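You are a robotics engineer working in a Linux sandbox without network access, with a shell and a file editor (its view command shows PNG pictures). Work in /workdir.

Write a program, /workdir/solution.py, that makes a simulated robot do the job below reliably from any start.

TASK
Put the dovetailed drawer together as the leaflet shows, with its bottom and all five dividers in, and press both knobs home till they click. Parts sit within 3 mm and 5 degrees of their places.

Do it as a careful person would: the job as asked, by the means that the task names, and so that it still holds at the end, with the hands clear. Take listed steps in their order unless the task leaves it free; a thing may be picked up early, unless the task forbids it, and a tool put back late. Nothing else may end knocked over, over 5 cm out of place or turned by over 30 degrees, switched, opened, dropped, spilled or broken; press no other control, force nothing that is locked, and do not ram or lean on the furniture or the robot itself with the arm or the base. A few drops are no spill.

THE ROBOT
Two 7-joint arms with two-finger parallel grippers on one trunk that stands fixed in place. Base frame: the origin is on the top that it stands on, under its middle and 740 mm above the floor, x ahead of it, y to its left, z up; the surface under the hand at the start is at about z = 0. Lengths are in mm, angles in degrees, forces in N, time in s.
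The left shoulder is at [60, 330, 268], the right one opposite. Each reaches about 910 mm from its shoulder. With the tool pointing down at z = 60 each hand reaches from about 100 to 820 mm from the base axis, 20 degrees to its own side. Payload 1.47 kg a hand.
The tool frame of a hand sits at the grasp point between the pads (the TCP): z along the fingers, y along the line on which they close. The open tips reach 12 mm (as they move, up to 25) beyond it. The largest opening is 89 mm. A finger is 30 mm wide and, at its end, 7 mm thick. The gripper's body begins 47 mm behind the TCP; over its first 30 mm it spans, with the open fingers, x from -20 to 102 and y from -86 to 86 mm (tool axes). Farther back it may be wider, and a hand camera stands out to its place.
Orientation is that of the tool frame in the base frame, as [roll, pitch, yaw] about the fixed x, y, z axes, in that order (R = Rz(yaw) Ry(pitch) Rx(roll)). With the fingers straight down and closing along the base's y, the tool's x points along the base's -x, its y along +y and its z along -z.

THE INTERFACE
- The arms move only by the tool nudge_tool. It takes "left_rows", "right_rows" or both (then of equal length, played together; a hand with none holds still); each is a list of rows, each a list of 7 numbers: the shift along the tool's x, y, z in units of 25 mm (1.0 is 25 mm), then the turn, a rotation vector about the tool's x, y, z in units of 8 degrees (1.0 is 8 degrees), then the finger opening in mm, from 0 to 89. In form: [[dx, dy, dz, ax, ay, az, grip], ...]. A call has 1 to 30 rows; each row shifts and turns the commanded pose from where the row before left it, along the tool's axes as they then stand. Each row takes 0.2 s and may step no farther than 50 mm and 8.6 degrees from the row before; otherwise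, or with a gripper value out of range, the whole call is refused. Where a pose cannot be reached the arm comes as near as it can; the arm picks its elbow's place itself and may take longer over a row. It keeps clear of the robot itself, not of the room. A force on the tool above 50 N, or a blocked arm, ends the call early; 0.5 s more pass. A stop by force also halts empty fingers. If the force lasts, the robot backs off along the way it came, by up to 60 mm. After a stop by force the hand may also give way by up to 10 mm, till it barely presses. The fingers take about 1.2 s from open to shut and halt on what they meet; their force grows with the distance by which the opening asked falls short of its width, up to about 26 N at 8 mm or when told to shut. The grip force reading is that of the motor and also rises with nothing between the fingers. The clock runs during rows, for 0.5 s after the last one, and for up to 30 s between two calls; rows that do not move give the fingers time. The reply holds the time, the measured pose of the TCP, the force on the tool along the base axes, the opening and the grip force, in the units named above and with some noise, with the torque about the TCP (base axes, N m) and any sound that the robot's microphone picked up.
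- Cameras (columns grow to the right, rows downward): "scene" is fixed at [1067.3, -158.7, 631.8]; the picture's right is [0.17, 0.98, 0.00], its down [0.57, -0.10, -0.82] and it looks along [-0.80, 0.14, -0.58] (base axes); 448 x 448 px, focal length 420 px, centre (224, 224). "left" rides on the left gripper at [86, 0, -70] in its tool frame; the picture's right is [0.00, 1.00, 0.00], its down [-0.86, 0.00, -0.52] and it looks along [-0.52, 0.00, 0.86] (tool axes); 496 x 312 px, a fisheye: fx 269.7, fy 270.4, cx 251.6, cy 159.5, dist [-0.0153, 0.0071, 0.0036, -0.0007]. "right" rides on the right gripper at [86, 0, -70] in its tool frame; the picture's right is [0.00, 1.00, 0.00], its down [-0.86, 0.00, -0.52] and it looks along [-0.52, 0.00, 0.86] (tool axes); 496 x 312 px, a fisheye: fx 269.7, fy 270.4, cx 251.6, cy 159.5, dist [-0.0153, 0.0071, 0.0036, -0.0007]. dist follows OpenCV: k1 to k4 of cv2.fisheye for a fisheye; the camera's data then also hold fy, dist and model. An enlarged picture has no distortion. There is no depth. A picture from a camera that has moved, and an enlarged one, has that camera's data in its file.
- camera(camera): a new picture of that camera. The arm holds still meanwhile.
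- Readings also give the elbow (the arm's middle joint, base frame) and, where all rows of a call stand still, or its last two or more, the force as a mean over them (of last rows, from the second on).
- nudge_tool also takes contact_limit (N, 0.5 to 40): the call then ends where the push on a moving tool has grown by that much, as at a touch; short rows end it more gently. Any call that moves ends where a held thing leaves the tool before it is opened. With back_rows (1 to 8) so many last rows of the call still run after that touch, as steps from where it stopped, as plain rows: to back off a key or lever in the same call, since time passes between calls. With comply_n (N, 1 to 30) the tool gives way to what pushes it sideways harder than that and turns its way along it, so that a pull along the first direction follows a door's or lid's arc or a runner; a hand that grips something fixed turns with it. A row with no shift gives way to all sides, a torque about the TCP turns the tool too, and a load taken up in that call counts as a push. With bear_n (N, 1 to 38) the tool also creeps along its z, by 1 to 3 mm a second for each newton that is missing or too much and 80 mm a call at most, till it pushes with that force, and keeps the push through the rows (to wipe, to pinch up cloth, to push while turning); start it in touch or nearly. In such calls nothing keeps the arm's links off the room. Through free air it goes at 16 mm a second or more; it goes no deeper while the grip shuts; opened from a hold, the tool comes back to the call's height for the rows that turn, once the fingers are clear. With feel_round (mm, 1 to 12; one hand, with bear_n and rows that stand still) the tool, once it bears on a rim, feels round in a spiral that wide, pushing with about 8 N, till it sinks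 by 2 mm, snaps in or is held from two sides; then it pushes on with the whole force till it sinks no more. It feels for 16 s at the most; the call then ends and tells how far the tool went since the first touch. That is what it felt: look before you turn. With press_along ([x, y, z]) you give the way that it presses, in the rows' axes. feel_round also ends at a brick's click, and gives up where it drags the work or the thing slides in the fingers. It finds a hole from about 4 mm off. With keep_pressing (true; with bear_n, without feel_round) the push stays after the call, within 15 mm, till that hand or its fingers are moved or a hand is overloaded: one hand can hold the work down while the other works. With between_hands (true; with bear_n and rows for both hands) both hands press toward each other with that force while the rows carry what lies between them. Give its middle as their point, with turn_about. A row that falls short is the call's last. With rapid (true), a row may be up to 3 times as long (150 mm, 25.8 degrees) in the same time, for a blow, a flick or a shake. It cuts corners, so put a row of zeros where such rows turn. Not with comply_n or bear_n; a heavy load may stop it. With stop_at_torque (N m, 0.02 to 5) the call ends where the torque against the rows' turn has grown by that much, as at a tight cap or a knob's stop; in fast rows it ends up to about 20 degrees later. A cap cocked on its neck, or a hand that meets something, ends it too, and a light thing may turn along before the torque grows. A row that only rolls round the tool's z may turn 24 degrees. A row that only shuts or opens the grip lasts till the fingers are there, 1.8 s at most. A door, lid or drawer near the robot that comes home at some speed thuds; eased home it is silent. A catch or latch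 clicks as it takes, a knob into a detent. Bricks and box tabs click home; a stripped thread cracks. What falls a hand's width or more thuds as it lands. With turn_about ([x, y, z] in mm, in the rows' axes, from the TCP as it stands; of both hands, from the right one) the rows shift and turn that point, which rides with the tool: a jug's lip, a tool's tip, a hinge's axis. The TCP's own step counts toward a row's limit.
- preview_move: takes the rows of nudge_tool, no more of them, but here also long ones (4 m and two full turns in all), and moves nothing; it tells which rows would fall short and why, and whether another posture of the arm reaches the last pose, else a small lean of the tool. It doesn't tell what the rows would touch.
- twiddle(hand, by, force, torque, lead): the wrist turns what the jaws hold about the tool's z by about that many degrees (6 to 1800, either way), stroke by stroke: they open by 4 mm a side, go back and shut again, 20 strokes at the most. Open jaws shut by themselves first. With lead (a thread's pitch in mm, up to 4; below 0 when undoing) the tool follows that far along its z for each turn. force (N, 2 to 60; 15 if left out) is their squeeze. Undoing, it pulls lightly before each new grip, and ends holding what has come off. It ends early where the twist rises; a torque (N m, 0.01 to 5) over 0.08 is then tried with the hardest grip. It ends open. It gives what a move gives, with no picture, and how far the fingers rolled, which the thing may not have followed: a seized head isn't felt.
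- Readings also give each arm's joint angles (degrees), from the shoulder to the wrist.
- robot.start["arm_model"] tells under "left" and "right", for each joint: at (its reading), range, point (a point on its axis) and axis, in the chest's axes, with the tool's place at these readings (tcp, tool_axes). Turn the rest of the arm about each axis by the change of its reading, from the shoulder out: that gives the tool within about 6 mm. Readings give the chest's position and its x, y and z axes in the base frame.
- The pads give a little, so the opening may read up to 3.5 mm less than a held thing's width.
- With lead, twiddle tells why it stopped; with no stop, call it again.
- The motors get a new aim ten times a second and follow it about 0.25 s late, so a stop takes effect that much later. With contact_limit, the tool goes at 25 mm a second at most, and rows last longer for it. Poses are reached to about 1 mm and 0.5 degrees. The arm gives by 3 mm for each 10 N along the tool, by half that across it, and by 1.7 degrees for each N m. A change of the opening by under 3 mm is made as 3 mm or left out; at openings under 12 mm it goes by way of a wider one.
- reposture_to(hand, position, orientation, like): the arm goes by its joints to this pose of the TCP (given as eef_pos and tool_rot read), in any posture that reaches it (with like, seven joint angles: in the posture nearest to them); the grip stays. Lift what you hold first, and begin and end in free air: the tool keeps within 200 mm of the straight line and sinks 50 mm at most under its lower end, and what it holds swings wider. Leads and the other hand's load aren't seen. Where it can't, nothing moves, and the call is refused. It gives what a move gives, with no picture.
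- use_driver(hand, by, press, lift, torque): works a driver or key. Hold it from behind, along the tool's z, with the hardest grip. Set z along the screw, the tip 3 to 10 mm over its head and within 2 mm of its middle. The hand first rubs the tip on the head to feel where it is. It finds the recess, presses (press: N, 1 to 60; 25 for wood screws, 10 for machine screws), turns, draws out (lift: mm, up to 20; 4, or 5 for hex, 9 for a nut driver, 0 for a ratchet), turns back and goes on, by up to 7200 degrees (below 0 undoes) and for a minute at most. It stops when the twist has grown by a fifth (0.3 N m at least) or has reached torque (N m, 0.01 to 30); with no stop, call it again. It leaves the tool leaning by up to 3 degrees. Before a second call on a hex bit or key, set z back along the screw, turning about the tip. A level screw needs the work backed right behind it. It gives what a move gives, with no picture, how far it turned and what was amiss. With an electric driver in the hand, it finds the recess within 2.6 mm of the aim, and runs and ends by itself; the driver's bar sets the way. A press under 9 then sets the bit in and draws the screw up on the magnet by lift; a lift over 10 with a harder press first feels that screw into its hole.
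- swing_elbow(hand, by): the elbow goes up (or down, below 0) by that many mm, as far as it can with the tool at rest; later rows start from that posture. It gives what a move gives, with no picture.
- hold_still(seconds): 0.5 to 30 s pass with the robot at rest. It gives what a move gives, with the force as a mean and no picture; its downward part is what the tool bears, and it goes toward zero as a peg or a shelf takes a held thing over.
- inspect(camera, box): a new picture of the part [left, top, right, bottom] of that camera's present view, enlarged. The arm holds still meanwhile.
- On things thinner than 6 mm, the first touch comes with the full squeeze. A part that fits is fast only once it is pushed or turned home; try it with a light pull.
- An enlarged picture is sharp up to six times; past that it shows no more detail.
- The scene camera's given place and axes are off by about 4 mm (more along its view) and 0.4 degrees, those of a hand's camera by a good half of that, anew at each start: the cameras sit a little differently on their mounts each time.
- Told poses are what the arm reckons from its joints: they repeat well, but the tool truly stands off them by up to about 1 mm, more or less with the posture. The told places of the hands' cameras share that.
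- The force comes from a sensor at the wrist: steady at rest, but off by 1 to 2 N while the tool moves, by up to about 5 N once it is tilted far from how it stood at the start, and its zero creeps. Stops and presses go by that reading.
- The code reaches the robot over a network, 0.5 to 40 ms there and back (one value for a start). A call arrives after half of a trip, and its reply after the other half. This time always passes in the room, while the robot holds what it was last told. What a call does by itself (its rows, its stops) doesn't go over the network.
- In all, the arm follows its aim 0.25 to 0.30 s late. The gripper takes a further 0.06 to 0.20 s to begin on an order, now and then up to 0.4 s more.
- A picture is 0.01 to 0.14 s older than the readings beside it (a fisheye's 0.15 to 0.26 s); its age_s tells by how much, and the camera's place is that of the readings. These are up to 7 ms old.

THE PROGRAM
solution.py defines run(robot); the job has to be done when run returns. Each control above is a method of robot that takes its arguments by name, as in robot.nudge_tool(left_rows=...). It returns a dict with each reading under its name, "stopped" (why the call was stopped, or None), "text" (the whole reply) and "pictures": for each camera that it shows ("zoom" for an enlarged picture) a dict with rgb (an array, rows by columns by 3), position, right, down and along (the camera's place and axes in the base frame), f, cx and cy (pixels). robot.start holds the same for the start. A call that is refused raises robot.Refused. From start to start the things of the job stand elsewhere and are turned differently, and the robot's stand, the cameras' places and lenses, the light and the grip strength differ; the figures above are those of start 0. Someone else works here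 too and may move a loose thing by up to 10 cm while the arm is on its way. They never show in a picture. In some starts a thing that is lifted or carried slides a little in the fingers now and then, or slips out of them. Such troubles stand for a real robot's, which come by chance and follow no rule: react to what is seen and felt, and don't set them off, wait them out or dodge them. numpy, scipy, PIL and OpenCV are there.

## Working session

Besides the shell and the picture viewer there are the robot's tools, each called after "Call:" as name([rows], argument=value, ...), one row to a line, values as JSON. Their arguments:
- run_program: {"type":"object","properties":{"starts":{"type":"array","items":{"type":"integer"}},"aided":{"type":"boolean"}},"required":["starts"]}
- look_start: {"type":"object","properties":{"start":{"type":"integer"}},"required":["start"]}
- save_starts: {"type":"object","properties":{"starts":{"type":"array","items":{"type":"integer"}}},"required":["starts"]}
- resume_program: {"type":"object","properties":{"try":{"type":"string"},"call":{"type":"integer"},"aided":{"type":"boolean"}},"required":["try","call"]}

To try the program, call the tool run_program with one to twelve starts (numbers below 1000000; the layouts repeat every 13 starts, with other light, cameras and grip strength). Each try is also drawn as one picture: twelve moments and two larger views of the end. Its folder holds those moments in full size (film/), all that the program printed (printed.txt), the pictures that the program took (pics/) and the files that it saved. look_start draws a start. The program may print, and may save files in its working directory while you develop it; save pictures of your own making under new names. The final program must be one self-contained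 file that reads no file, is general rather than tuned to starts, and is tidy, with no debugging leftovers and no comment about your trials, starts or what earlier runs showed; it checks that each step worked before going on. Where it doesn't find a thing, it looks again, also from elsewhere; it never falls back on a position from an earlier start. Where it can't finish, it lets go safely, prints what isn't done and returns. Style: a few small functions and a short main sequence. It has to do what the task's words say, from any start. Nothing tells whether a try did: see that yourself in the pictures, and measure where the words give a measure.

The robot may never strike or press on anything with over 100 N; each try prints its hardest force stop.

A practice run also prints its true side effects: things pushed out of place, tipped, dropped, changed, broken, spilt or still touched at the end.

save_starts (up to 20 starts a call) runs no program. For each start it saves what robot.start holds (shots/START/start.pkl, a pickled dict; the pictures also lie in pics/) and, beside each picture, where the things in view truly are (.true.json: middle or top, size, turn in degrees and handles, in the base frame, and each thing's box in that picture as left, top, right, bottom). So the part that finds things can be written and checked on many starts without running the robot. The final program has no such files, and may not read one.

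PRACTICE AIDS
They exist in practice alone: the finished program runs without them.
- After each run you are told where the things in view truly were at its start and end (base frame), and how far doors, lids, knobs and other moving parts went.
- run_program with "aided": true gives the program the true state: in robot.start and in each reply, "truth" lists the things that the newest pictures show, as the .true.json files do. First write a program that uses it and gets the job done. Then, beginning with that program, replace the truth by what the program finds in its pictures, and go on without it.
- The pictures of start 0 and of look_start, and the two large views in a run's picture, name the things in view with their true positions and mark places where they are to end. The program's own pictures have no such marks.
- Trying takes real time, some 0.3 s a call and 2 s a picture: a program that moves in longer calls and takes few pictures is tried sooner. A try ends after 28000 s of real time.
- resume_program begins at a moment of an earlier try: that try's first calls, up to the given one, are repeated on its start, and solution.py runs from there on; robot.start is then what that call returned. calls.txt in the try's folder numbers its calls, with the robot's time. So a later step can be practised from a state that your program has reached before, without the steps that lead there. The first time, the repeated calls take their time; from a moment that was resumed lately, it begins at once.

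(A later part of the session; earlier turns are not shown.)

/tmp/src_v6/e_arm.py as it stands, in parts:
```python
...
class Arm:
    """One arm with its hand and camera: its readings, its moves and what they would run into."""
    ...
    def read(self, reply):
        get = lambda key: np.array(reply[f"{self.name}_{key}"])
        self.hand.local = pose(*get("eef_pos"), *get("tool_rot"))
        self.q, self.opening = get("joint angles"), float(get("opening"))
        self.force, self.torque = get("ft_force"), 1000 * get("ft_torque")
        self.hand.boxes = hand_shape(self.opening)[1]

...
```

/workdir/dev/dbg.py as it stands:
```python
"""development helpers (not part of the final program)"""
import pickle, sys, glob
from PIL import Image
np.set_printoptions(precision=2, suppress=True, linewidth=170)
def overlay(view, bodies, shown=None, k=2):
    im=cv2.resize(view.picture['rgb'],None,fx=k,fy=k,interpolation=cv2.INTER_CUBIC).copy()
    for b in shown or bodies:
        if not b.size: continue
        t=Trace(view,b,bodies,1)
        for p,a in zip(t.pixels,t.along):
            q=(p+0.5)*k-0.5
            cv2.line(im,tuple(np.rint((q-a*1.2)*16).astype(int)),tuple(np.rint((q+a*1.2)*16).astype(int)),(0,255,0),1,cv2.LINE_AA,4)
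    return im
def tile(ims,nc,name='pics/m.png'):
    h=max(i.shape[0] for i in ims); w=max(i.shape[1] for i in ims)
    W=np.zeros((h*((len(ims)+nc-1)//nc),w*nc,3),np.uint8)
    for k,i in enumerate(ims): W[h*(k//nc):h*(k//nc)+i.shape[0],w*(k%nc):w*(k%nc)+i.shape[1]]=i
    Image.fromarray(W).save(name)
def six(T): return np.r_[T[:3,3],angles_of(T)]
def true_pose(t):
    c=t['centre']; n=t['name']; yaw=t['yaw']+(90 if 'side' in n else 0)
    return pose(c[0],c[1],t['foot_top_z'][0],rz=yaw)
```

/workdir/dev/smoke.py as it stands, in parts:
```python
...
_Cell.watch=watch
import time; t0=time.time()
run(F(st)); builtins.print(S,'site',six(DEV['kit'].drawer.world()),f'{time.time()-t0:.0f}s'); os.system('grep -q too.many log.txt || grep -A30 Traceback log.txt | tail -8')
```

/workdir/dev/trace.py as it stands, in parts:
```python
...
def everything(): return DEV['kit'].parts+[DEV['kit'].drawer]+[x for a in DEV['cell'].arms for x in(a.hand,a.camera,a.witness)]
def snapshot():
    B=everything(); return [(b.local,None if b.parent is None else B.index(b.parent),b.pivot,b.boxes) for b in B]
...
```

```bash
cd /workdir; cat src/l_steps.py; cat dev/trace.py dev/why.py
```

```text
# ---------------------------------------------------------------- the steps of the leaflet

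def fetch(cell, kit, part):
    """Get the part into a hand that can bring it to its seat."""
    def plan():
        bodies = [b for b in cell.bodies if b is not part]
        picks = [(0, arm, inv(part.local)) for arm in cell.arms if arm.held is part] or ways_to_pick(cell, part, bodies)
        return best_way(cell, kit, kit.drawer.world(), part, bodies, picks)

    if part.world()[0, 3] < -2000 or kit.drawer.local is LOST:
        raise Trouble(f"the {'drawer' if kit.drawer.local is LOST else part.name} is not to be seen")
    way = plan()
    if way.cost > 30 and part in kit.knobs and part.parent is None:
        relay(cell, kit, part)
        way = plan()
    if way.arm is None:
        raise Trouble(f"no arm can bring the {part.name} to its place")
    if not way.picker.held:
        pick(way.picker, part, way.hold)
    if way.picker is not way.arm:
        hand_over(way.picker, way.grasp)
    return way


def free_places(cell, kit, part, arm):
    """Places on the table with room for the part, handy for this arm, and the bodies that are in the way there."""
    site = Body("site", boxes=[((-116, -75, 0), (116, 150, 62))], local=kit.drawer.world())
    others = [p for p in cell.parts if p is not part] + [site]
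    spots = cell.ground.SPOTS[::4, ::4].reshape(-1, 3)
    lack = np.maximum(part.size[0] / 2 + 30 - cell.ground.at(free_room(cell, others), spots), 0)
    order = np.argsort(10 * lack + norm(spots - (380, 0.4 * arm.chain.point[0, 1], 0), axis=1))
    places = [pose(*spot, rz=yaw_of(site.local) + 90 + yaw) for spot in spots[order[:8]] for yaw in (0, 60, -60)]
    return places, others + [cell.stand, cell.top]


def relay(cell, kit, knob):
    """Lay a knob at a free spot from which it can be taken to its hole."""
    upright = grasps(knob)[0]
    user = best_way(cell, kit, kit.drawer.world(), knob, [cell.stand, cell.top], [(0, arm, upright) for arm in cell.arms]).arm
    places, bodies = free_places(cell, kit, knob, user or cell.arms[0])
    picks, best = ways_to_pick(cell, knob, bodies[:-3] + bodies[-2:])[:3], (HOPELESS, None, None, None)
    for goal in (place @ Knob.LYING for place in places):
        cost = lambda arm, hold: arm.plan([goal @ hold, raised(goal @ hold, 130)], 37, bodies=bodies, other_q=ASIDE)[0]
        if user and picks and best[0] > 5 + picks[0][0] and (later := cost(user, upright)) < 10:
            best = min([best] + [(later + now + cost(arm, hold), arm, hold, goal) for now, arm, hold in picks], key=lambda b: b[0])
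    _, arm, hold, goal = best
    if arm is None:
        raise Trouble("a knob lies where no arm can take it")
    pick(arm, knob, hold)
    put_down(arm, goal @ hold @ knob.local)


def set_aside(cell, kit, arm):
    """Put the held part down at a free spot."""
    part = arm.held
    places, bodies = free_places(cell, kit, part, arm)
    level = raised(DOWN, -apply(DOWN @ part.local, part.corners())[:, 2].min())
    T = min((place @ level for place in places), key=lambda T: arm.plan([T, raised(T, 130)], arm.opening + 12, bodies=bodies)[0])
    put_down(arm, T @ part.local)


def stand_front(cell, kit, front):
    if front.local is not LOST and front.parent is None:
        kit.drawer.local = choose_site(cell, kit)
        for knob in kit.knobs:
            if (abs(apply(inv(kit.drawer.local), knob.world()[:3, 3])[:2] - (0, 45)) < (145, 135)).all():
                relay(cell, kit, knob)
    put_down(fetch(cell, kit, front).arm, kit.drawer.world() @ front.seat)
    kit.drawer.local = front.world() @ inv(front.seat)
    front.attach(kit.drawer)


def approach(cell, kit, part):
    """Fetch a part and line it up with its seat, while the other hand's camera looks on. Returns its line of insertion."""
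    way, site = fetch(cell, kit, part), kit.drawer.world()
    cell.go(way.arm, way_in(site, part, way.seat, inv(part.local)), part.size[1] + 6)
    sight(way.arm, kit, 6)
    line = Insertion(way.arm, kit, way.seat)
    T = line.place(0)
    if part in kit.knobs:
        cell.watch(way.arm, apply(T, (10, 0, 0)), (yaw_of(T) - 75, yaw_of(T) + 75))
    else:
        cell.watch(way.arm, T[:3, 3] * (1, 1, 0) + (0, 0, 65), (yaw_of(T) + 90, yaw_of(T) - 90))
    line.line_up()
    return line


def drop_in(cell, kit, part):
    line = approach(cell, kit, part)
    line.slide_home()
    line.make_sure()
    line.arm.move(raised(line.arm.aim, 70))


@contextmanager
def tipped_up(holder, kit, grasp):
    """Hold the drawer by its front with its rear raised, so that a hand can come level with the grooves."""
    sight(holder, kit, 5)
    site, offset = kit.drawer.world(), close_on(holder, kit.front, grasp)
    kit.drawer.attach(holder.hand)
    holder.watching, holder.held, holder.witness.local = True, kit.drawer, np.eye(4)
    arc = [offset @ tilted(site, angle) @ kit.front.seat @ grasp for angle in range(0, TILT + 1, 2)]
    try:
        if not holder.move(*arc):
            raise Trouble("the drawer cannot be tipped")
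        for side in kit.sides:
            side.local = side.local @ inv(side.pivot) @ pose(ry=2) @ side.pivot
        yield
    finally:
        holder.other.move(holder.other.aim @ pose(z=-15), raised(holder.other.aim @ pose(z=-15), 60))
        holder.move(*[T for T in arc[::-1] if gap(T, arc[0])[1] < gap(holder.aim, arc[0])[1] + 1])
        holder.watching, holder.held, kit.drawer.parent, kit.drawer.local = False, None, None, site
        for side in kit.sides:
            side.local = side.seat
        holder.move(grip=32, wait=1)
        holder.move(raised(holder.aim, 130))


def slide_in_bottom(cell, kit, bottom):
    way, site = fetch(cell, kit, bottom), kit.drawer.world()
    arm, holder = way.arm, way.arm.other
    cell.go(arm, way_in(site, bottom, way.seat, inv(bottom.local)), 12)
    holder.move(grip=36, wait=1)
    cell.go(holder, way.aid, 36, without=kit.front)
    with tipped_up(holder, kit, inv(site @ kit.front.seat) @ way.aid[1]):
        for search in (6, 3):
            sight(arm, kit, search, [(apply(side.world(), (76, 0, 25)), 80) for side in kit.sides])
        line = Insertion(arm, kit, way.seat)
        line.line_up()
        line.slide_home()
        arm.move(arm.aim @ pose(z=-45), step=10)
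    bottom.local = way.seat
    sight(holder, kit, 5)


def brace(arm, kit, knob):
    """Stand the shut fingers behind the back, in line with the knob."""
    site, T = kit.drawer.local, backing(knob.seat[0, 3])
    arm.move(grip=0, wait=1)
    arm.cell.go(arm, [site @ T, raised(site @ T, 130)], 0, without=kit.back)
    sight(arm, kit, 4)
    T, kit.drawer.local = kit.drawer.local @ T, site
    arm.move(raised(T, 60) @ pose(x=4))
    if not arm.move(T @ pose(x=4), step=4, contact_limit=6):
        raise Trouble("there is no room behind the drawer")
    arm.move(T)


def press(arm, kit, knob):
    """Press the knob that sits in its hole with the shut fingers, till it clicks."""
    site = kit.drawer.world()
    for force in (24, 32, 38, 38):
        arm.move(site @ pressing(knob, 14), step=4)
        if arm.clicked:
            break
        arm.move(grip=0, wait=1)
        if arm.move(site @ pressing(knob, -22), step=1.5, contact_limit=force):
            knob.attach(None)
            raise Trouble("a knob is not in its hole")
        print("KNOB", force, arm.clicked, (inv(site @ pressing(knob, 0)) @ arm.hand.local)[:3, 3])
    knob.pressed = arm.clicked
    for hand, back, up in ((arm, 10, 110), (arm.other, 6, 130)):
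        hand.move(hand.aim @ pose(back), raised(hand.aim @ pose(back), up))


def set_knob(cell, kit, knob):
    """Put the knob in its hole and press it home, against the other hand."""
    line = approach(cell, kit, knob)
    brace(line.arm.other, kit, knob)
    line.arm.clicked = False
    line.slide_home()
    press(line.arm, kit, knob)


def press_again(cell, kit, knob):
    """Press home a knob that has been left in its hole."""
    site, bodies = kit.drawer.world(), [b for b in cell.bodies if b is not knob]
    arm = best_way(cell, kit, site, knob, bodies, [(0, a, grasps(knob)[0]) for a in cell.arms]).arm or cell.arms[0]
    brace(arm.other, kit, knob)
    cell.go(arm, [site @ pressing(knob, 0), site @ pressing(knob, 14), raised(site @ pressing(knob, 14), 110)], 0, alone=False)
    sight(arm, kit, 5)
    arm.move(kit.drawer.world() @ pressing(knob, 14))
    arm.clicked = False
    press(arm, kit, knob)


# ---------------------------------------------------------------- the job

def leaflet(kit):
    """The steps in their order, each with its part."""
    return ([(stand_front, kit.front)] + [(drop_in, side) for side in kit.sides] + [(slide_in_bottom, kit.bottom)]
            + [(drop_in, part) for part in [kit.back] + kit.dividers] + [(set_knob, knob) for knob in kit.knobs])


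def assemble(cell, kit):
    """Do the steps that are still to be done."""
    for step, part in leaflet(kit):
        if part.parent is not kit.drawer:
            step(cell, kit, part)
        elif part in kit.knobs and not part.pressed:
            press_again(cell, kit, part)


def stand_clear(cell):
    """Draw both hands back from the work, and rest the arms."""
    for arm in sorted(cell.arms, key=lambda arm: arm.held is not None):
        if not arm.held and arm.grip < arm.opening - 3:
            arm.move(grip=min(arm.opening + 12, 89), wait=1)
        if arm.aim[2, 3] < 170 or arm.aim[2, 2] > -0.5:
            arm.move(arm.aim @ pose(z=-100), step=15)
    for arm in sorted(cell.arms, key=lambda arm: -arm.aim[2, 3]):
        cell.rest(arm)


def prepare(cell, kit, setbacks):
    """Make ready for another go: a held part gets a few tries, else everything is looked for afresh."""
    if setbacks:
        stand_clear(cell)
    for arm in cell.arms:
        if arm.held and arm.held is not kit.bottom and setbacks[-3:] == [arm.held] * 3:
            set_aside(cell, kit, arm)
    if not any(arm.held for arm in cell.arms):
        take_stock(cell, kit)


def finish(cell, kit):
    """Put down what is still held, take the hands clear and say what is not done."""
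    for _ in range(3):
        try:
            stand_clear(cell)
            for arm in (arm for arm in cell.arms if arm.held):
                set_aside(cell, kit, arm)
                cell.rest(arm)
            break
        except (Trouble, cell.robot.Refused) as trouble:
            print(f"Setback: {trouble}.")
    missing = [p.name for _, p in leaflet(kit) if p.parent is not kit.drawer or p in kit.knobs and not p.pressed]
    print(f"Not done: {', '.join(missing)}." if missing else "The drawer is together, and both knobs are home.")


def run(robot):
    cell, kit, setbacks = Cell(robot), Kit(), []
    while len(setbacks) < 10:
        try:
            prepare(cell, kit, setbacks)
            assemble(cell, kit)
            break
        except (Trouble, robot.Refused) as trouble:
            print(f"Setback: {trouble}.")
            setbacks.append(cell.arms[0].held or cell.arms[1].held)
    finish(cell, kit)


# ---- development tracing
import glob, pickle, time, traceback, builtins
np.set_printoptions(precision=1, suppress=True, linewidth=200)
def six(T): return np.r_[T[:3,3],angles_of(T)]
class Spy:
    def __init__(s,robot,n=0): s.r=robot; s.n=n; s.start=robot.start; s.Refused=robot.Refused; s.seen=[]; s.last=s.start; s.t=0
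    def __getattr__(s,tool):
        def f(**a):
            s.n+=1
            try: r=getattr(s.r,tool)(**a)
            except s.Refused as e: s.n-=1; log('REFUSED',tool,e,np.array(a.get('like',0)),np.array(s.last[a.get('hand','left')+'_joint angles']),a.get('hand'),np.array(s.last[('right' if a.get('hand')=='left' else 'left')+'_joint angles'])); raise
            s.t=r.get('time',s.t); s.last=r if 'time' in r else s.last
            for k,p in (r.get('pictures') or {}).items(): p['file']=f'{s.n:03d}_{k}'
            if r.get('truth') and tool=='camera': s.seen=r['truth']
            if tool in('nudge_tool','reposture_to'):
                h=a.get('hand') or ('left' if 'left_rows' in a else 'right')
                extra={k:v for k,v in r.items() if 'sound' in k or 'heard' in k}
                rows=a.get(h+'_rows',[])
                log(f"   {tool[:5]} {h[0]} n{len(rows)} lim{a.get('contact_limit')} pos {np.array(r[h+'_eef_pos'])} rot {np.array(r[h+'_tool_rot'])} F {np.array(r[h+'_ft_force'])} M {r[h+'_ft_torque']} o {r[h+'_opening']} q {np.array(r[h+'_joint angles']).round().astype(int)}",r['stopped'] or '',extra or '',[l for l in r['text'].split('\n') if not l.startswith(('time','left_','right_','stops so far','chest','left joints','right joints'))] or '')
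            return r
        return f
LOG=open('log.txt','w'); FITS=[]; DEV={}
def log(*a): builtins.print(DEV['spy'].n,f"{DEV['spy'].t:.0f}s",*a,file=LOG,flush=True)
def say(*a): log(*a); builtins.print(*a)
def print(*a): (say if str(a[0]).startswith(('Setback','Not done','The drawer')) else log)(*a,*([f"@{DEV['spy'].n}"] if str(a[0]).startswith('Setback') else []))
def everything(): return DEV['kit'].parts+[DEV['kit'].drawer]+[x for a in DEV['cell'].arms for x in(a.hand,a.camera,a.witness)]
def snapshot():
    B=everything(); return [(b.local,None if b.parent is None else B.index(b.parent),b.pivot,b.boxes) for b in B]
TRUE={'front':'oak drawer front','left side':'left drawer side','right side':'right drawer side','back':'drawer back','bottom':'plywood drawer bottom','knob':'walnut knob'}
def versus(b):
    ts=[t for t in getattr(DEV['spy'],'seen',[]) if t['name']==TRUE.get(b.name,b.name)]
    if not ts: return ''
    W=b.world(); c=apply(W,(11,0,0) if b.name=='knob' else b.middle); t=min(ts,key=lambda t:norm(c-t['centre']))
    return f"err {W[:3,:3].T@(c-t['centre'])} yaw {(yaw_of(W)-t['yaw']+45)%90-45:.1f} tilt {t['tilt']}"
_fit=fit
def fit(views,bodies,free,search=0,shown=None):
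    if not DEV.get('on'): return _fit(views,bodies,free,search,shown)
    B=everything(); before=snapshot(); old={b:b.local for b in free}; r=_fit(views,bodies,free,search,shown)
    FITS.append(dict(views=[({k:v for k,v in w.picture.items() if k!='rgb'},B.index(w.camera),{B.index(h):T for h,T in w.hands.items()}) for w in views],before=before,after=snapshot(),free={B.index(b):u for b,u in free.items()},search=search,n=DEV['spy'].n))
    if len(free)==1 and tuple(list(free.values())[0])==(3,1,3,0.3,3,0.3): FITS.pop(); return r
    log(f'FIT#{len(FITS)-1}',len(views),'views;',*[f'{b.name}: moved {six(b.pivot@inv(old[b])@b.local@inv(b.pivot))};' for b in free])
    for b,v in r.items(): log(f'       {b.name} {share(v):.2f}',versus(b))
    return r
def traced(name):
    f=globals()[name]
    def g(*a,**k):
        tag=[x.name for x in a if isinstance(x,(Body,Arm))]
        if name in STEPS:
            DEV['on']=True; c=DEV['cell']
            pickle.dump(dict(n=DEV['spy'].n,bodies=snapshot(),arms=[(x.aim,x.grip,x.mount,x.home,x.camera.table_tones) for x in c.arms],q=[x.q for x in c.arms],pressed=[k.pressed for k in DEV['kit'].knobs]),open(f"state_{DEV['spy'].n}.pkl",'wb'))
            if not DEV.get('g'): DEV['g']=1; pickle.dump({k:v.astype(np.float32) if v.dtype==float else v for k,v in c.ground.__dict__.items()},open(f"ground_{DEV['spy'].n}.pkl",'wb'))
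        if name=='take_stock': DEV['on']=False; DEV['g']=0
        log('>>',name,*tag); r=f(*a,**k); log('<<',name,*tag,r if isinstance(r,(bool,np.bool_)) else ''); return r
    globals()[name]=g
STEPS=[n for n in('stand_front','drop_in','slide_in_bottom','set_knob','press_again') if n in globals()]
for _n in STEPS+[n for n in('take_stock','choose_site','pick','put_down','hand_over','meeting','relay','set_aside','stand_clear','finish') if n in globals()]: traced(_n)
_plan,_route=Arm.plan,Arm.route
def route(s,goal,attempt=0):
    t=time.process_time(); r=_route(s,goal,attempt)
    if r is None or len(r)>2: log('ROUTE',s.name,attempt,None if r is None else len(r),s.q.round(),goal.round(),f'{time.process_time()-t:.1f}s',*([s.clashes(np.linspace(s.q,goal,9),s.opening,s.held,margin=30).round().astype(int).tolist()] if r is None else []))
    return r
Arm.route=route
_go=Cell.go
def go(s,arm,poses,opening,**k):
    try: return _go(s,arm,poses,opening,**k)
    except Trouble:
        B=[b for b in s.bodies if b is not k.get('without')]
        for oq in (ASIDE,None):
            cost,path=arm.plan(poses,opening,bodies=B,other_q=oq); log('GOFAIL',oq,cost,*([] if path is None else [arm.clashes(path,opening,bodies=B,other_q=oq).max(1),path[-1],six(poses[0])]))
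        raise
Cell.go=go
_prep=prepare
def prepare(c,k,s):
    if len(s)>DEV.get('max',3): raise SystemError('too many setbacks')
    return _prep(c,k,s)
_Cell,_Kit,_run=Cell,Kit,run
def Cell(r): DEV['cell']=_Cell(r); return DEV['cell']
def Kit(): DEV['kit']=_Kit(); return DEV['kit']
def resumed(robot):
    cell,kit=Cell(robot),Kit(); cell.parts=kit.parts; D=f'/workdir/runs/{RESUME[0]}'
    S=pickle.load(open(f'{D}/state_{RESUME[1]}.pkl','rb')); B=everything()
    for b,(T,p,pv,bx) in zip(B,S['bodies']): b.local,b.parent,b.pivot=T,None if p is None else B[p],pv
    for a,s in zip(cell.arms,S['arms']): a.aim,a.grip,a.mount,a.home,a.camera.table_tones=s
    cell.ground.__dict__.update({k:v.astype(float) if v.dtype==np.float32 else v for k,v in pickle.load(open(max([f for f in glob.glob(D+'/ground_*.pkl') if int(f.split('_')[-1][:-4])<=RESUME[1]] or [D+'/ground.pkl'],key=lambda f:(len(f),f)),'rb')).items()})
    for k,p in zip(kit.knobs,S.get('pressed',(0,0))): k.pressed=p
    for b in B:
        if b.local[0,3]<-2900: b.local=LOST
    cell.call('hold_still',seconds=0.5); cell.choose_homes()
    _p=prepare; globals().update(Cell=lambda r:cell,Kit=lambda:kit,prepare=lambda c,k,s:s and _p(c,k,s)); _run(robot)
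def run(robot):
    DEV['spy']=Spy(robot)
    if 'RESUME' in globals(): DEV['spy'].start=DEV['spy'].last=pickle.load(open(f'/workdir/runs/{RESUME[0]}/start.pkl','rb')); DEV['spy'].n=RESUME[1]
    pickle.dump(DEV['spy'].start,open('start.pkl','wb'))
    try: (resumed if 'RESUME' in globals() else _run)(DEV['spy'])
    except Exception as e: say('ENDED',DEV['spy'].n,repr(e)); log(traceback.format_exc())
    c=DEV['cell']; pickle.dump(FITS,open('fits.pkl','wb'))
    pickle.dump([({k:v for k,v in w.picture.items() if k!='rgb'},w.camera.parent.name,{b.name:T for b,T in w.hands.items()},np.packbits(w.own)) for w in c.views],open('views.pkl','wb'))
    builtins.print('calls',DEV['spy'].n,'t',DEV['spy'].t)
"""why.py start: loads the last state of a smoke run; helpers to break down plan costs"""
import os,sys,glob,pickle; os.environ['OPENBLAS_NUM_THREADS']='1'
exec(open('/workdir/dev/load.py').read()); exec(open('/workdir/dev/fake.py').read())
np.set_printoptions(precision=0,suppress=True,linewidth=200)
def load(D,n=None,start=None):
    c=Cell(Fake(pickle.load(open((start or D)+'/start.pkl','rb')))); k=Kit(); c.parts=k.parts
    num=lambda f:int(f.split('_')[-1][:-4])
    f=f'{D}/state_{n}.pkl' if n else max(glob.glob(D+'/state_*.pkl'),key=os.path.getmtime); S=pickle.load(open(f,'rb'))
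    B=k.parts+[k.drawer]+[x for a in c.arms for x in(a.hand,a.camera,a.witness)]
    for b,(T,p,pv,bx) in zip(B,S['bodies']): b.local,b.parent,b.pivot=T,None if p is None else B[p],pv
    for a,s in zip(c.arms,S['arms']): a.aim,a.grip,a.mount,a.home,a.camera.table_tones=s; a.q=a.chain.solve(a.aim,a.home[None])[0][0]
    g=max([g for g in glob.glob(D+'/ground_*.pkl') if num(g)<=num(f)] or [D+'/ground.pkl'],key=os.path.getmtime)
    c.ground.__dict__.update({k:v.astype(float) if v.dtype==np.float32 else v for k,v in pickle.load(open(g,'rb')).items()})
    for a,q in zip(c.arms,S.get('q',())): a.q=q
    c.choose_homes()
    return c,k
def parts_of(a,q,opening,bodies,other_q):
    return f'things/self/ground {a.clashes(q,opening,bodies=bodies,other_q=other_q,swung=False).max(1)} swung {a.clashes(q[-1:],opening,bodies=bodies,other_q=other_q)[1]} strain {a.chain.strain(q).max():.0f} q {q[0]}'
def picks(c,p):
    others=[b for b in c.bodies if b is not p]
    for a in c.arms:
        for i,h in enumerate(holds(p)):
            w,o=way_up(p,h); cost,path=a.plan(w,o,bodies=others,other_q=ASIDE)
            if cost<1e4: print(p.name,p.world()[:3,3],a.name,i,f'{cost:.0f}',parts_of(a,path,o,others,ASIDE))
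```

```bash
cd /workdir; cat src/a_geom.py src/b_parts.py src/h_find.py
```

```text
from collections import namedtuple
from contextlib import contextmanager
from itertools import product

import cv2
import numpy as np
from scipy import ndimage
from scipy.sparse.csgraph import dijkstra
from scipy.spatial.transform import Rotation

inv = np.linalg.inv
norm = np.linalg.norm


class Trouble(Exception):
    """A step did not work."""


# ---------------------------------------------------------------- poses (4 x 4, mm and degrees)

def pose(x=0.0, y=0.0, z=0.0, rx=0.0, ry=0.0, rz=0.0):
    T = np.eye(4)
    T[:3, :3] = Rotation.from_euler("xyz", [rx, ry, rz], degrees=True).as_matrix()
    T[:3, 3] = x, y, z
    return T


def apply(T, points):
    return np.asarray(points, float) @ T[:3, :3].T + T[:3, 3]


def raised(T, height):
    return pose(z=height) @ T


def turn_of(R):
    return Rotation.from_matrix(R).as_rotvec()


def yaw_of(T):
    return np.degrees(np.arctan2(T[1, 0], T[0, 0]))


def angles_of(T):
    pitch = np.degrees(np.arctan2(-T[2, 0], np.hypot(T[0, 0], T[1, 0])))
    rest = inv(pose(ry=pitch, rz=yaw_of(T))) @ T
    return [float(angle) for angle in (np.degrees(np.arctan2(rest[2, 1], rest[1, 1])), pitch, yaw_of(T))]


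def gap(A, B):
    """Distance and angle between two poses."""
    return norm(A[:3, 3] - B[:3, 3]), np.degrees(norm(turn_of(A[:3, :3].T @ B[:3, :3])))


def between(A, B, step, turn):
    """Poses from A (left out) to B, no farther apart than step and turn."""
    distance, angle = gap(A, B)
    n, spin = max(1, int(np.ceil(max(distance / step, angle / turn)))), turn_of(A[:3, :3].T @ B[:3, :3])
    poses = np.linspace(A, B, n + 1)
    poses[:, :3, :3] = A[:3, :3] @ Rotation.from_rotvec(np.linspace(0 * spin, spin, n + 1)).as_matrix()
    return list(poses[1:])


DOWN = pose(ry=180)  # the tool pointing down, its camera looking along x


# ---------------------------------------------------------------- the parts
# A board has x along it, y through it and z up, from the middle of its lower edge.

class Body:
    """A rigid thing: edges to see it by, boxes that it fills, and its pose on a parent body."""

    def __init__(self, name, size=None, edges=(), boxes=(), local=None, parent=None):
        self.name, self.size, self.parent = name, size, parent
        self.local = np.eye(4) if local is None else local
        self.pivot = np.eye(4)  # its pose in the axes in which it is likely to shift and turn
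        self.middle = np.array([0, 0, size[2] / 2 if size else 0])
        self.boxes = np.reshape(boxes, (-1, 2, 3)).astype(float)
        self.points, self.tangents = np.zeros((0, 3)), np.zeros((0, 3))
        for a, b in np.array(edges, float):
            n = int(norm(b - a) / (5 if norm(b - a) > 20 else 1.7))
            self.points = np.vstack([self.points, a + (np.arange(n)[:, None] + 1) / (n + 1) * (b - a)])
            self.tangents = np.vstack([self.tangents, np.tile((b - a) / norm(b - a), (n, 1))])

    def world(self, fixed=()):
        T = fixed[self] if self in fixed else self.local
        return T if self.parent is None else self.parent.world(fixed) @ T

    def attach(self, parent):
        """Ride on another body from now on, without moving."""
        self.local = self.world() if parent is None else inv(parent.world()) @ self.world()
        self.parent = parent

    def rides(self, other):
        return self is other or self.parent is not None and self.parent.rides(other)

    def holds(self, points, margin):
        """Whether one of these points (base frame) lies in the body."""
        local = apply(inv(self.world()), points)
        return ((local > self.boxes[0, 0] - margin) & (local < self.boxes[0, 1] + margin)).all(1).any()

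    def corners(self):
        return np.array(list(product(*self.boxes[0].T)))

    def outline(self, eye):
        return self.points, self.tangents


class Knob(Body):
    """A turned knob: x along its axis toward the peg, from the middle of the head's band."""

    PROFILE = np.array([(-7.5, 4), (-6.3, 8.5), (-3.6, 12.4), (3.4, 12.4), (9.6, 7.1), (12, 7), (15.2, 8.4), (17.5, 8.4),
                        (17.5, 4.85), (27.5, 4.85), (29.5, 3.6)])
    LYING = pose(z=12.9, ry=15.5)

    def __init__(self):
        super().__init__("knob", (59, 25, 25), boxes=[((-5, -8, -8), (4, 8, 8)), ((4, -3, -3), (29, 3, 3))])
        self.pivot, self.middle, self.pressed = self.LYING, np.zeros(3), False
        self.points = np.repeat([(-4.0, 0, 0), (12, 0, 0), (27, 0, 0)], 7, axis=0)

    def outline(self, eye):
        """The silhouette as it appears from the eye: of its cones and rims, the points whose rays only graze it."""
        ring = lambda x, r, angle: np.stack(np.broadcast_arrays(x, r * np.cos(angle), r * np.sin(angle)), -1).reshape(-1, 3)
        a, b = self.PROFILE[:-1], self.PROFILE[1:]
        along, radius = np.vstack([a + s * (b - a) for s in (0.2, 0.5, 0.8)]).T
        dx, dr = np.tile((b - a) / norm(b - a, axis=1)[:, None], (3, 1)).T
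        lean = (radius * dx + dr * (eye[0] - along)) / (np.hypot(*eye[1:]) * dx + 1e-9)
        angle = np.arctan2(eye[2], eye[1]) + np.outer([1, -1], np.arccos(np.clip(lean, -1, 1)))
        around = np.linspace(0, 2 * np.pi, 36, endpoint=False)[:, None]
        points = np.vstack([ring(along, radius, angle), ring(*self.PROFILE.T, around)])
        tangents = np.vstack([ring(dx, dr, angle), ring(0, np.ones(len(self.PROFILE)), around + np.pi / 2)])
        rays = points[:, None] + np.arange(-35, 35, 0.5)[:, None] * ((points - eye) / norm(points - eye, axis=1)[:, None])[:, None]
        depth = np.interp(rays[..., 0], *self.PROFILE.T, left=0, right=0) - norm(rays[..., 1:], axis=2)
        keep = depth.max(1) < 0.06
        return points[keep], tangents[keep]


def loop(points):
    return list(zip(points, points[1:] + points[:1]))


def loft(*levels):
    """The edges of a solid that passes through these (z, outline) levels."""
    rings = [[(x, y, z) for x, y in outline] for z, outline in levels]
    return [edge for ring in rings for edge in loop(ring)] + [edge for a, b in zip(rings, rings[1:]) for edge in zip(a, b)]


def oblong(x, y):
    return [(-x, y), (x, y), (x, -y), (-x, -y)]


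def tail(shoulder, end, neck, width):
    return [(shoulder, -neck / 2), (end, -width / 2), (end, width / 2), (shoulder, neck / 2)]


def notch(middle, face, mouth, root, depth):
    """A cut into a face, going toward +x."""
    floor = face - np.sign(face) * depth
    return [(middle - mouth / 2, face), (middle - root / 2, floor), (middle + root / 2, floor), (middle + mouth / 2, face)]


def make_front():
    sockets = notch(-SIDE_X, 9, 8, 11.8, 8.2) + notch(SIDE_X, 9, 8, 11.8, 8.2)
    outline = [(-116, 9)] + sockets + [(116, 9), (116, -9), (-116, -9)]
    holes = [edge for x in (-HOLE_X, HOLE_X) for edge in
             loop([(x + 5.4 * np.cos(a), -9, HOLE_Z + 5.4 * np.sin(a)) for a in np.arange(8) * np.pi / 4])]
    return Body("front", (232, 18, 62), loft((0, outline), (62, outline)) + holes, [((-116, -9, 0), (116, 9, 62))])


def make_side(name, inner):
    """The tail points to -x; inner is the sign of y on the face with the slots and the groove."""
    y, root = 7 * inner, inner
    cuts = sum((notch(s - SIDE_Y, y, 5.6, 5.6, 3.3) for s in LONG_Y), []) + notch(BACK_Y - SIDE_Y, y, 7.5, 10.3, 6.2)
    outline, full = [(-68, y)] + cuts + [(76, y), (76, -y), (-68, -y)], tail(-68, -76, 7.6, 11.5)
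    groove = [(76, y, 7.1), (76, root, 7.1), (76, root, 12.8), (76, y, 12.8), (-68, y, 12.8), (-68, y, 7.1)]
    edges = loft((0, outline), (62, outline)) + loop(groove) + loft((0, tail(-68, -74, 4.6, 7.6)), (8, full), (62, full))
    return Body(name, (152, 14, 62), edges, [((-68, -7, 0), (76, 7, 62)), ((-75.5, -4.5, 5), (-67, 4.5, 62))])


def make_back():
    edges = loft((0, oblong(89.5, 4.7)), (1.3, oblong(90.8, 6)), (48.7, oblong(90.8, 6)), (50, oblong(89.5, 4.7)))
    for s in (-1, 1):
        thin, full = tail(90.8 * s, 94.5 * s, 4, 5.6), tail(90.8 * s, 96.5 * s, 7, 9.8)
        edges += loft((0, thin), (5, full), (45, full), (50, thin))
    return Body("back", (193, 12, 50), edges, [((-90.8, -6, 1), (90.8, 6, 49)), ((-96.5, -4.3, 5), (96.5, 4.3, 45))])


def make_sheet(name, length, height, slots=(), slot_z=0):
    """A 5 mm board with a bevelled lower edge, and 20 mm slots that open at slot_z."""
    x = length / 2
    edges = loft((0, oblong(x - 1.1, 1.4)), (1.1, oblong(x, 2.5)), (height, oblong(x, 2.5)))
    for wall in [s + d for s in slots for d in (-2.85, 2.85)]:
        edges += loop([(wall, -2.5, slot_z), (wall, 2.5, slot_z), (wall, 2.5, 20), (wall, -2.5, 20)])
    return Body(name, (length, 5, height), edges, [((-x, -2.5, 0.6), (x, 2.5, height))])


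def make_rack():
    """The rack, with y toward its far end, and the sheets that stand in it: the bottom, bevel up, then the dividers."""
    rack = Body("rack", (92, 216, 26), boxes=[((-46, -108, 0), (46, 108, 26))])
    sheets = [make_sheet("bottom", 193, 143)] + [make_sheet("long divider", 188, 40, SHORT_X, 40) for _ in LONG_Y]
    sheets += [make_sheet("short divider", 117, 40, np.subtract(LONG_Y, np.mean(LONG_Y)), 0) for _ in SHORT_X]
    sheets[0].pivot = pose(z=143, rx=180)
    for k, sheet in enumerate(sheets):
        sheet.parent, sheet.local = rack, pose(0, 90 - 36 * k, 12) @ sheet.pivot
    return rack, sheets


# The drawer has x along its front, y to the rear and z up, from the foot of the front's inner face.
SIDE_X, SIDE_Y, BACK_Y, HOLE_X, HOLE_Z = 98, 68, 124, 48, 35
LONG_Y, SHORT_X = (39.3, 78.7), (-45.5, 0, 45.5)


# ---------------------------------------------------------------- finding the parts

SURE = 0.5  # the share of its edges that has to be seen of a part
LOST = pose(x=-3000)
PITCH = 3
SPOTS = np.stack(np.meshgrid(np.arange(-150, 800, PITCH), np.arange(-650, 750, PITCH), 0, indexing="ij"), -1)[:, :, 0]


def ends(part, height=1, T=None):
    """Spots for enlarged pictures of the part's ends, at this share of its height."""
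    T = part.world() if T is None else T
    if part.name == "knob":
        return [(apply(T, (15, 0, 0)), 60)]
    length, _, top = part.size
    return [(point, 60) for point in apply(T, [(x, 0, top * height) for x in (15 - length / 2, length / 2 - 15)])]


def wood_at(views, z, known):
    """A map of where wood is at the height z: there it shows in nearly all the views."""
    total, worst, count = np.zeros((3, *SPOTS.shape[:2]), np.float32)
    for view in views:
        wood = np.maximum(np.clip((view.warmth() - 0.12) / 0.3, 0, 1), view.picture["rgb"][..., 0] > 250)
        pixels = view.project((SPOTS + (0, 0, z)).reshape(-1, 3)).reshape(*total.shape, 2)
        value = sample(wood.astype(np.float32), pixels)
        steep = norm(SPOTS - view.picture["position"], axis=2) < 1.6 * view.picture["position"][2]
        seen = view.inside(pixels) & steep & ~np.isnan(value)
        doubt = np.where(seen, (1 - value) ** 2, 0)
        total, worst, count = total + doubt, np.maximum(worst, doubt), count + seen
    wood = np.clip(1 - (total - 0.5 * worst * (count > 4)) / np.sqrt(count + 1) * 2, 0, 1) * np.minimum(count / 2, 1)
    for part in known:
        local = apply(inv(part.world()), SPOTS + (0, 0, z))
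        for low, high in part.boxes:
            wood[((local > low - 6) & (local < high + 6)).all(-1)] = 0
    return wood


def bars(wood, length, width, count):
    """Poses of the strips in the map that are most like a lone bar of this size."""
    reach = int(np.hypot(length, width) / 2 / PITCH) + 10
    cells = np.moveaxis(np.indices((2 * reach + 1, 2 * reach + 1, 1))[..., 0] - reach, 0, -1) * PITCH
    scores, half = [], np.array([length, width]) / 2
    for yaw in range(0, 180, 3):
        x, y = (abs(apply(pose(rz=-yaw), cells)[..., :2]) - half).transpose(2, 0, 1)
        zones = ((x < -4) & (y < -1), 1), ((x < 0) & (abs(y - 12) < 3), -0.7), ((abs(x - 14) < 9) & (y < -1), -0.4)
        scores.append(cv2.filter2D(wood, -1, sum(zone * weight / zone.sum() for zone, weight in zones)))
    best, yaws, found = np.max(scores, 0), np.argmax(scores, 0) * 3, []
    while len(found) < count and best.max() > 0.25:
        peak = np.unravel_index(np.argmax(best), best.shape)
        found.append(pose(*SPOTS[peak], rz=yaws[peak]))
        best[(abs(apply(inv(found[-1]), SPOTS)[..., :2]) < half + (0, 9)).all(-1)] = 0
    return found


def blobs(wood, count):
    """Poses of the patches in the map that are most like a lone thing of a knob's size."""
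    score = ndimage.gaussian_filter(wood, 6 / PITCH) - 1.5 * ndimage.gaussian_filter(wood, 20 / PITCH)
    peaks = (score == ndimage.maximum_filter(score, 9)) & (score > 0.08)
    return [pose(*spot) for spot in SPOTS[peaks][np.argsort(-score[peaks])[:count]]]


def rests(part, fallen):
    """The ways in which the part may rest, as (pose, a height at which it shows as a bar, that bar's width)."""
    _, thickness, height = part.size
    if fallen:
        return [(pose(0, side * height / 2, thickness / 2, rx=side * 90), thickness, height) for side in (1, -1)]
    if part.name == "bottom":
        return [(pose(z=12 + height, rx=180), height, 10)]
    return [(pose(z=12), height, 10) if thickness < 6 else (np.eye(4), height - 12, 10)]


def guesses(cell, views, part, fallen):
    """Where the part may be by the wood in the views, each as (level place, its pose on that place)."""
    known = [p for p in cell.parts if not p.rides(part)]
    if part.name == "knob":
        return [(T @ pose(rz=yaw), Knob.LYING) for T in blobs(wood_at(views, 12, known), 8) for yaw in range(0, 360, 45)]
    lead = next((p for p in cell.parts if p.parent is part), part)
    middle = apply(lead.local, lead.middle)
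    ways = rests(part, fallen) if lead is part else [(pose(y=-middle[1]), middle[2] + lead.size[2] / 2 - 12, 10)]
    return [(T @ pose(rz=flip), rest) for rest, z, width in ways
            for T in bars(wood_at(views, z, known), lead.size[0], width, 5) for flip in (0, 180)]


Trial = namedtuple("Trial", "part local pivot share weight put_off", defaults=[0, 0, False])


def try_out(cell, views, trial, search, rise=0):
    """Fit a part that is not yet found from a trial pose; rise is how unsure its height is."""
    part = trial.part
    part.local, part.pivot = trial.local, trial.pivot
    near = sorted(views, key=lambda view: norm(view.picture["position"] - trial.local[:3, 3]))[:8]
    unsure = (4, 4, rise, 0, 0, 15) if part.name == "knob" else (5, 4, rise, 0, 0, 2)
    found = np.hstack(list(fit(near, cell.bodies, {part: unsure}, search).values()))
    middles = [apply(p.world(), p.middle) for p in cell.parts if p.rides(part) and len(p.points)]
    found &= not any(body.holds(middles, 5) for body in cell.parts if not body.rides(part) and len(body.points))
    local, part.local = raised(part.local, trial.local[2, 3] - part.local[2, 3]), LOST
    return trial._replace(local=local, share=share(found), weight=weight(found))


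def locate(cell, parts, fallen=False, hunches=()):
    """Find these like parts in the wide views, and make sure of each from close by."""
    places = guesses(cell, cell.views, parts[0], fallen)
    trials = [Trial(part, T @ rest, rest) for part in parts for T, rest in places] + list(hunches)
    trials = [try_out(cell, cell.views, trial, 10) for trial in trials]
    for _ in range(4 + 2 * len(parts)):
        trials = [t for t in trials if t.part.local is LOST]
        best = max(trials, key=lambda t: t.share, default=None)
        if best is None or best.share < 0.25:
            break
        middle, yaw = apply(best.local, best.part.middle), yaw_of(best.local)
        here = [t for t in trials if norm(apply(t.local, t.part.middle) - middle) < 30]
        trials = [t for t in trials if not any(t is h for h in here)]
        arm = cell.gaze(cell.arms, middle, (yaw + 90, yaw - 90), (75, 55))
        if not arm and not best.put_off:
            trials += [t._replace(share=t.share / 2, put_off=True) for t in here]
            continue
        close = arm.look(*ends(best.part, T=best.local)) if arm else cell.views
        results = sorted((try_out(cell, close, t, 6, 3) for t in here), key=lambda t: -t.weight)
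        best = results[0]
        results += [try_out(cell, close, best._replace(part=p), 4, 3) for p in parts if p.local is LOST]
        results += [try_out(cell, close, best._replace(local=pose(x, y) @ best.local), 6, 3)
                    for x, y in product((-9, 0, 9), repeat=2) if 0.4 < best.share < 0.75]
        print("LOCATE", best.part.name, middle[:2], round(best.share, 2), [f"{t.part.name[0]} {t.share:.2f} {t.weight:.0f}" for t in results[:3] + results[len(here):]])
        best = max(results, key=lambda t: t.weight)
        if best.share > (0.7 if best.part.name == "knob" else 0.6):
            best.part.local, best.part.pivot = best.local, best.pivot
            cell.close_views += close if arm else []


def calibrate(cell, boards):
    """Find how the cameras truly sit on the hands, from the same boards seen from many places."""
    free = {board: (2, 2, 0, 0, 0, 1) for board in boards if board.parent is None and board.local is not LOST}
    if free:
        free.update({arm.camera: (2.5, 2.5, 5, 0.3, 0.3, 0.3) for arm in cell.arms})
        fit(cell.views + cell.close_views, cell.bodies, free, 6)
```

```bash
cd /workdir; grep -n "ROUTE\|GOFAIL\|Setback" /tmp/smoke60/log.txt | tail -12 | cut -c1-420; echo; grep -n "ROUTE\|GOFAIL\|Setback" /tmp/smoke65/log.txt | tail -12 | cut -c1-420; ls /tmp/smoke60 /tmp/smoke65; cat dev/load.py; cat dev/fake.py; cat build.py
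```

```text
22:18 0s ROUTE right 0 3 [  64.   31.    5.   82.   -3.   67. -149.] [64. 32. -4. 81.  2. 68. 60.] 0.2s
58:54 0s ROUTE right 0 3 [ 66. 118.  -0.  -3.   0. 162.  85.] [ 46.  30.   4.  82.  -2.  68. -39.] 2.1s
67:61 0s ROUTE left 0 3 [-70. -33.   0. 100.   0. 110.   0.] [ 81. -58. -14. 166. -51.  68. -88.] 0.2s
68:61 0s ROUTE left 0 None [-70. -33.   0. 100.   0. 110.   0.] [ 66. -25.   8. 175. -91.  60. 149.] 1.0s [[0, 0, 0, 0, 0, 0, 0, 0, 0], [0, 0, 0, 0, 0, 46, 387, 420, 0], [0, 0, 0, 0, 0, 0, 0, 0, 0]]
113:123 0s ROUTE left 0 3 [-29. -27.  -0. 148.  -0.  59. -84.] [ 40. -37.   4. 155.   2.  62. 132.] 0.3s
156:174 0s ROUTE left 0 3 [ 40. -37.   4. 156.   3.  61. 132.] [148. -77. -27. 166. -26.  90.  14.] 0.2s
175:192 0s ROUTE left 0 None [150. -78. -28. 166. -27.  91.  15.] [ 14.  -9. -12. 148.  91.  87.  41.] 2.0s [[12, 5, 0, 0, 0, 705, 49, 0, 0], [160, 1007, 193, 2, 0, 336, 60, 0, 0], [7, 774, 234, 113, 0, 650, 0, 0, 0]]
176:192 0s ROUTE left 1 None [150. -78. -28. 166. -27.  91.  15.] [ 14.  -9. -12. 148.  91.  87.  41.] 1.8s [[12, 5, 0, 0, 0, 705, 49, 0, 0], [160, 1007, 193, 2, 0, 336, 60, 0, 0], [7, 774, 234, 113, 0, 650, 0, 0, 0]]
177:192 0s ROUTE left 2 None [150. -78. -28. 166. -27.  91.  15.] [ 14.  -9. -12. 148.  91.  87.  41.] 2.0s [[12, 5, 0, 0, 0, 705, 49, 0, 0], [160, 1007, 193, 2, 0, 336, 60, 0, 0], [7, 774, 234, 113, 0, 650, 0, 0, 0]]
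178:192 0s Setback: the hands cannot meet with the bottom. @192

36:29 0s ROUTE left 0 3 [-102.   21.  152.  157.    3.   19.  152.] [  58.    9.    1.  113.   -0.   58. -113.] 0.6s
85:79 0s ROUTE left 0 3 [ 33.  -6.   2. 130.   0.  57. -61.] [76. 26. -2. 88.  1. 66. -2.] 0.6s
92:84 0s ROUTE right 0 3 [  0. -33.   0. 100.   0. 110.   0.] [ -12.   71.   48.   72.  -14.  134. -145.] 1.3s
176:194 0s ROUTE left 0 None [ 58.  34.  -3.  77.   2.  69. -20.] [-165.  -20.    0.   35.    0.   35.    0.] 1.4s [[0, 0, 0, 0, 0, 0, 0, 0, 0], [269, 0, 0, 0, 0, 0, 0, 0, 0], [0, 0, 1833, 101416, 230885, 165137, 73088, 778, 0]]
177:194 0s ROUTE left 1 None [ 58.  34.  -3.  77.   2.  69. -20.] [-165.  -20.    0.   35.    0.   35.    0.] 1.1s [[0, 0, 0, 0, 0, 0, 0, 0, 0], [269, 0, 0, 0, 0, 0, 0, 0, 0], [0, 0, 1833, 101416, 230885, 165137, 73088, 778, 0]]
178:194 0s ROUTE left 2 None [ 58.  34.  -3.  77.   2.  69. -20.] [-165.  -20.    0.   35.    0.   35.    0.] 1.0s [[0, 0, 0, 0, 0, 0, 0, 0, 0], [269, 0, 0, 0, 0, 0, 0, 0, 0], [0, 0, 1833, 101416, 230885, 165137, 73088, 778, 0]]
181:196 0s ROUTE left 0 None [ 58.  34.  -3.  77.   2.  69. -20.] [-165.  -20.    0.   35.    0.   35.    0.] 0.9s [[0, 0, 0, 0, 0, 0, 0, 0, 0], [0, 0, 0, 0, 0, 0, 0, 0, 0], [0, 0, 1833, 101416, 230885, 165137, 73088, 778, 0]]
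182:196 0s ROUTE left 1 None [ 58.  34.  -3.  77.   2.  69. -20.] [-165.  -20.    0.   35.    0.   35.    0.] 0.9s [[0, 0, 0, 0, 0, 0, 0, 0, 0], [0, 0, 0, 0, 0, 0, 0, 0, 0], [0, 0, 1833, 101416, 230885, 165137, 73088, 778, 0]]
183:196 0s ROUTE left 2 None [ 58.  34.  -3.  77.   2.  69. -20.] [-165.  -20.    0.   35.    0.   35.    0.] 0.9s [[0, 0, 0, 0, 0, 0, 0, 0, 0], [0, 0, 0, 0, 0, 0, 0, 0, 0], [0, 0, 1833, 101416, 230885, 165137, 73088, 778, 0]]
184:196 0s GOFAIL aside 0.0019174104309442961 [ 0.  39.4  0. ] [  74.2    9.1   -1.9  104.3    0.3   66.7 -131.1] [  96.9  165.1  158.  -180.     0.  -156.8]
185:196 0s GOFAIL None 1575.1453341493877 [   0.  1575.1    0. ] [  42.3    9.4   45.6  113.9   -7.8   59.7 -111.8] [  96.9  165.1  158.  -180.     0.  -156.8]
186:196 0s Setback: the left arm finds no way back. @196
/tmp/smoke60:
fits.pkl
ground_0.pkl
log.txt
start.pkl
state_0.pkl
state_104.pkl
state_172.pkl
state_32.pkl
views.pkl

/tmp/smoke65:
fits.pkl
ground_0.pkl
log.txt
start.pkl
state_0.pkl
state_126.pkl
state_193.pkl
state_59.pkl
views.pkl
import glob
for _f in sorted(glob.glob('/workdir/src/[a-z]_*.py'))+['/workdir/dev/dbg.py']:
    exec(compile(open(_f).read(),_f,'exec'))
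"""kinematic stand-in for the robot, to test planning offline"""
class Fake:
    class Refused(Exception): pass
    def __init__(s,start):
        s.start=start; s.r=dict(start); s.r['stopped']=None; s.r['text']=''; s.n=0
        s.ch={h:Chain(start['arm_model'][h],np.array(start['chest position'])) for h in('left','right')}
    def set(s,h,q):
        T=s.ch[h].links(np.array([q]))[0,7]; s.r[h+'_joint angles']=q; s.r[h+'_eef_pos']=T[:3,3]; s.r[h+'_tool_rot']=six(T)[3:]
    def hold_still(s,seconds): return s.r
    def reposture_to(s,hand,position,orientation,like): s.set(hand,like); s.n+=1; return s.r
    def nudge_tool(s,left_rows=None,right_rows=None,**k):
        for h,rows in(('left',left_rows),('right',right_rows)):
            if not rows: continue
            q=np.array([s.r[h+'_joint angles']]); T=s.ch[h].links(q)[0,7]
            for r in rows:
                S=pose(*(np.array(r[:3])*25)); S[:3,:3]=Rotation.from_rotvec(np.array(r[3:6])*8,degrees=True).as_matrix(); T=T@S
                q,ok=s.ch[h].solve(T,q,6)
            s.set(h,q[0]); s.r[h+'_opening']=rows[-1][6]
        return s.r
    def camera(s,camera): return s.start
"""build.py [harness | run:call]: concatenates src/*.py (and dev harnesses) into solution.py"""
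import glob,sys
s=''.join(open(f).read() for f in sorted(glob.glob('/workdir/src/[a-z]_*.py')))
for h in sys.argv[1:]: s+='\n'+(f'RESUME={h.split(":")[0]!r},{h.split(":")[1]}' if ':' in h else open(f'/workdir/dev/{h}.py').read())
open('/workdir/solution.py','w').write(s.rstrip()+'\n')
```

```bash
cd /workdir; cat > /tmp/rec.py <<'EOF'
import re
s=open('/workdir/dev/smoke.py').read()
if 'CASES' not in s:
    s=s.replace("import time; t0","""CASES=[]
_r2=Arm.route
def route2(s,goal,attempt=0):
    if not attempt and DEV.get('on'):
        c=DEV['cell']; B=everything()
        CASES.append(dict(arm=s.name,goal=goal,bodies=snapshot(),q=[a.q for a in c.arms],o=[a.opening for a in c.arms],home=[a.home for a in c.arms],held=[a.held and B.index(a.held) for a in c.arms]))
    r=_r2(s,goal,attempt)
    if not attempt and DEV.get('on'):
        if r is not None and len(r)==2: CASES.pop()
        else: CASES[-1]['ok']=r is not None; pickle.dump(CASES,open('cases.pkl','wb'))
    return r
Arm.route=route2
import time; t0""")
    open('/workdir/dev/smoke.py','w').write(s)
EOF
python3 /tmp/rec.py; python3 build.py trace; (python3 dev/smoke.py 60 & python3 dev/smoke.py 65 & wait); (python3 dev/smoke.py 57 & python3 dev/smoke.py 62 & wait); (python3 dev/smoke.py 58 & python3 dev/smoke.py 66 & wait); ls /tmp/smoke*/cases.pkl
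```

```text
homes [148. 573.] [ 303. -418.] front:0rr left side:0rr right sid:1ll bottom:3lr Setback: the hands cannot meet with the bottom. @192
ENDED 192 SystemError('too many setbacks')
calls 192 t 0.0
60 site [360. 204.   0.   0.  -0. 180.] 17s
homes [318. 330.] [ 148. -573.] knob:0rr front:0ll left side:0ll right sid:0ll bottom:2rl Setback: the left arm finds no way back. @196
ENDED 196 SystemError('too many setbacks')
calls 196 t 0.0
65 site [ 336.6 -281.8    0.     0.    -0.    15. ] 23s
homes [148. 573.] [ 303. -418.] front:0ll left side:0rr right sid:1rr bottom:1rl back:0rr long divi:0rr long divi:0rr short div:27rr short div:27rr short div:27rr knob:4rr knob:277rr knob:0rr knob:3rr The drawer is together, and both knobs are home.
calls 1042 t 0.0
57 site [ 340. -144.    0.    0.   -0.    0.] 60s
homes [148. 573.] [ 303. -418.] front:0ll left side:0ll right sid:1rr bottom:11lr back:0rr long divi:0rr long divi:0rr short div:27rr short div:27rr short div:27rr knob:3ll knob:45ll knob:0ll knob:3ll The drawer is together, and both knobs are home.
calls 1047 t 0.0
62 site [380.  24.   0.   0.  -0. 180.] 85s
homes [148. 573.] [ 303. -418.] knob:0rr front:0ll left side:0ll right sid:1rr bottom:1rl back:1rr long divi:0rr long divi:0rr short div:27rr short div:27rr short div:27rr knob:4rr knob:35rr knob:0rr knob:5rr The drawer is together, and both knobs are home.
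calls 1083 t 0.0
66 site [ 380. -124.    0.    0.   -0.    0.] 54s
homes [148. 573.] [ 303. -418.] front:0ll left side:0ll right sid:2rr bottom:2lr back:0rr long divi:0rr long divi:0rr short div:27rr short div:27rr short div:27rr knob:8ll knob:300 knob:3ll knob:6ll The drawer is together, and both knobs are home.
calls 1049 t 0.0
58 site [ 263.4  -38.2    0.     0.    -0.  -165. ] 62s
/tmp/smoke57/cases.pkl
/tmp/smoke58/cases.pkl
/tmp/smoke60/cases.pkl
/tmp/smoke62/cases.pkl
/tmp/smoke65/cases.pkl
/tmp/smoke66/cases.pkl
```

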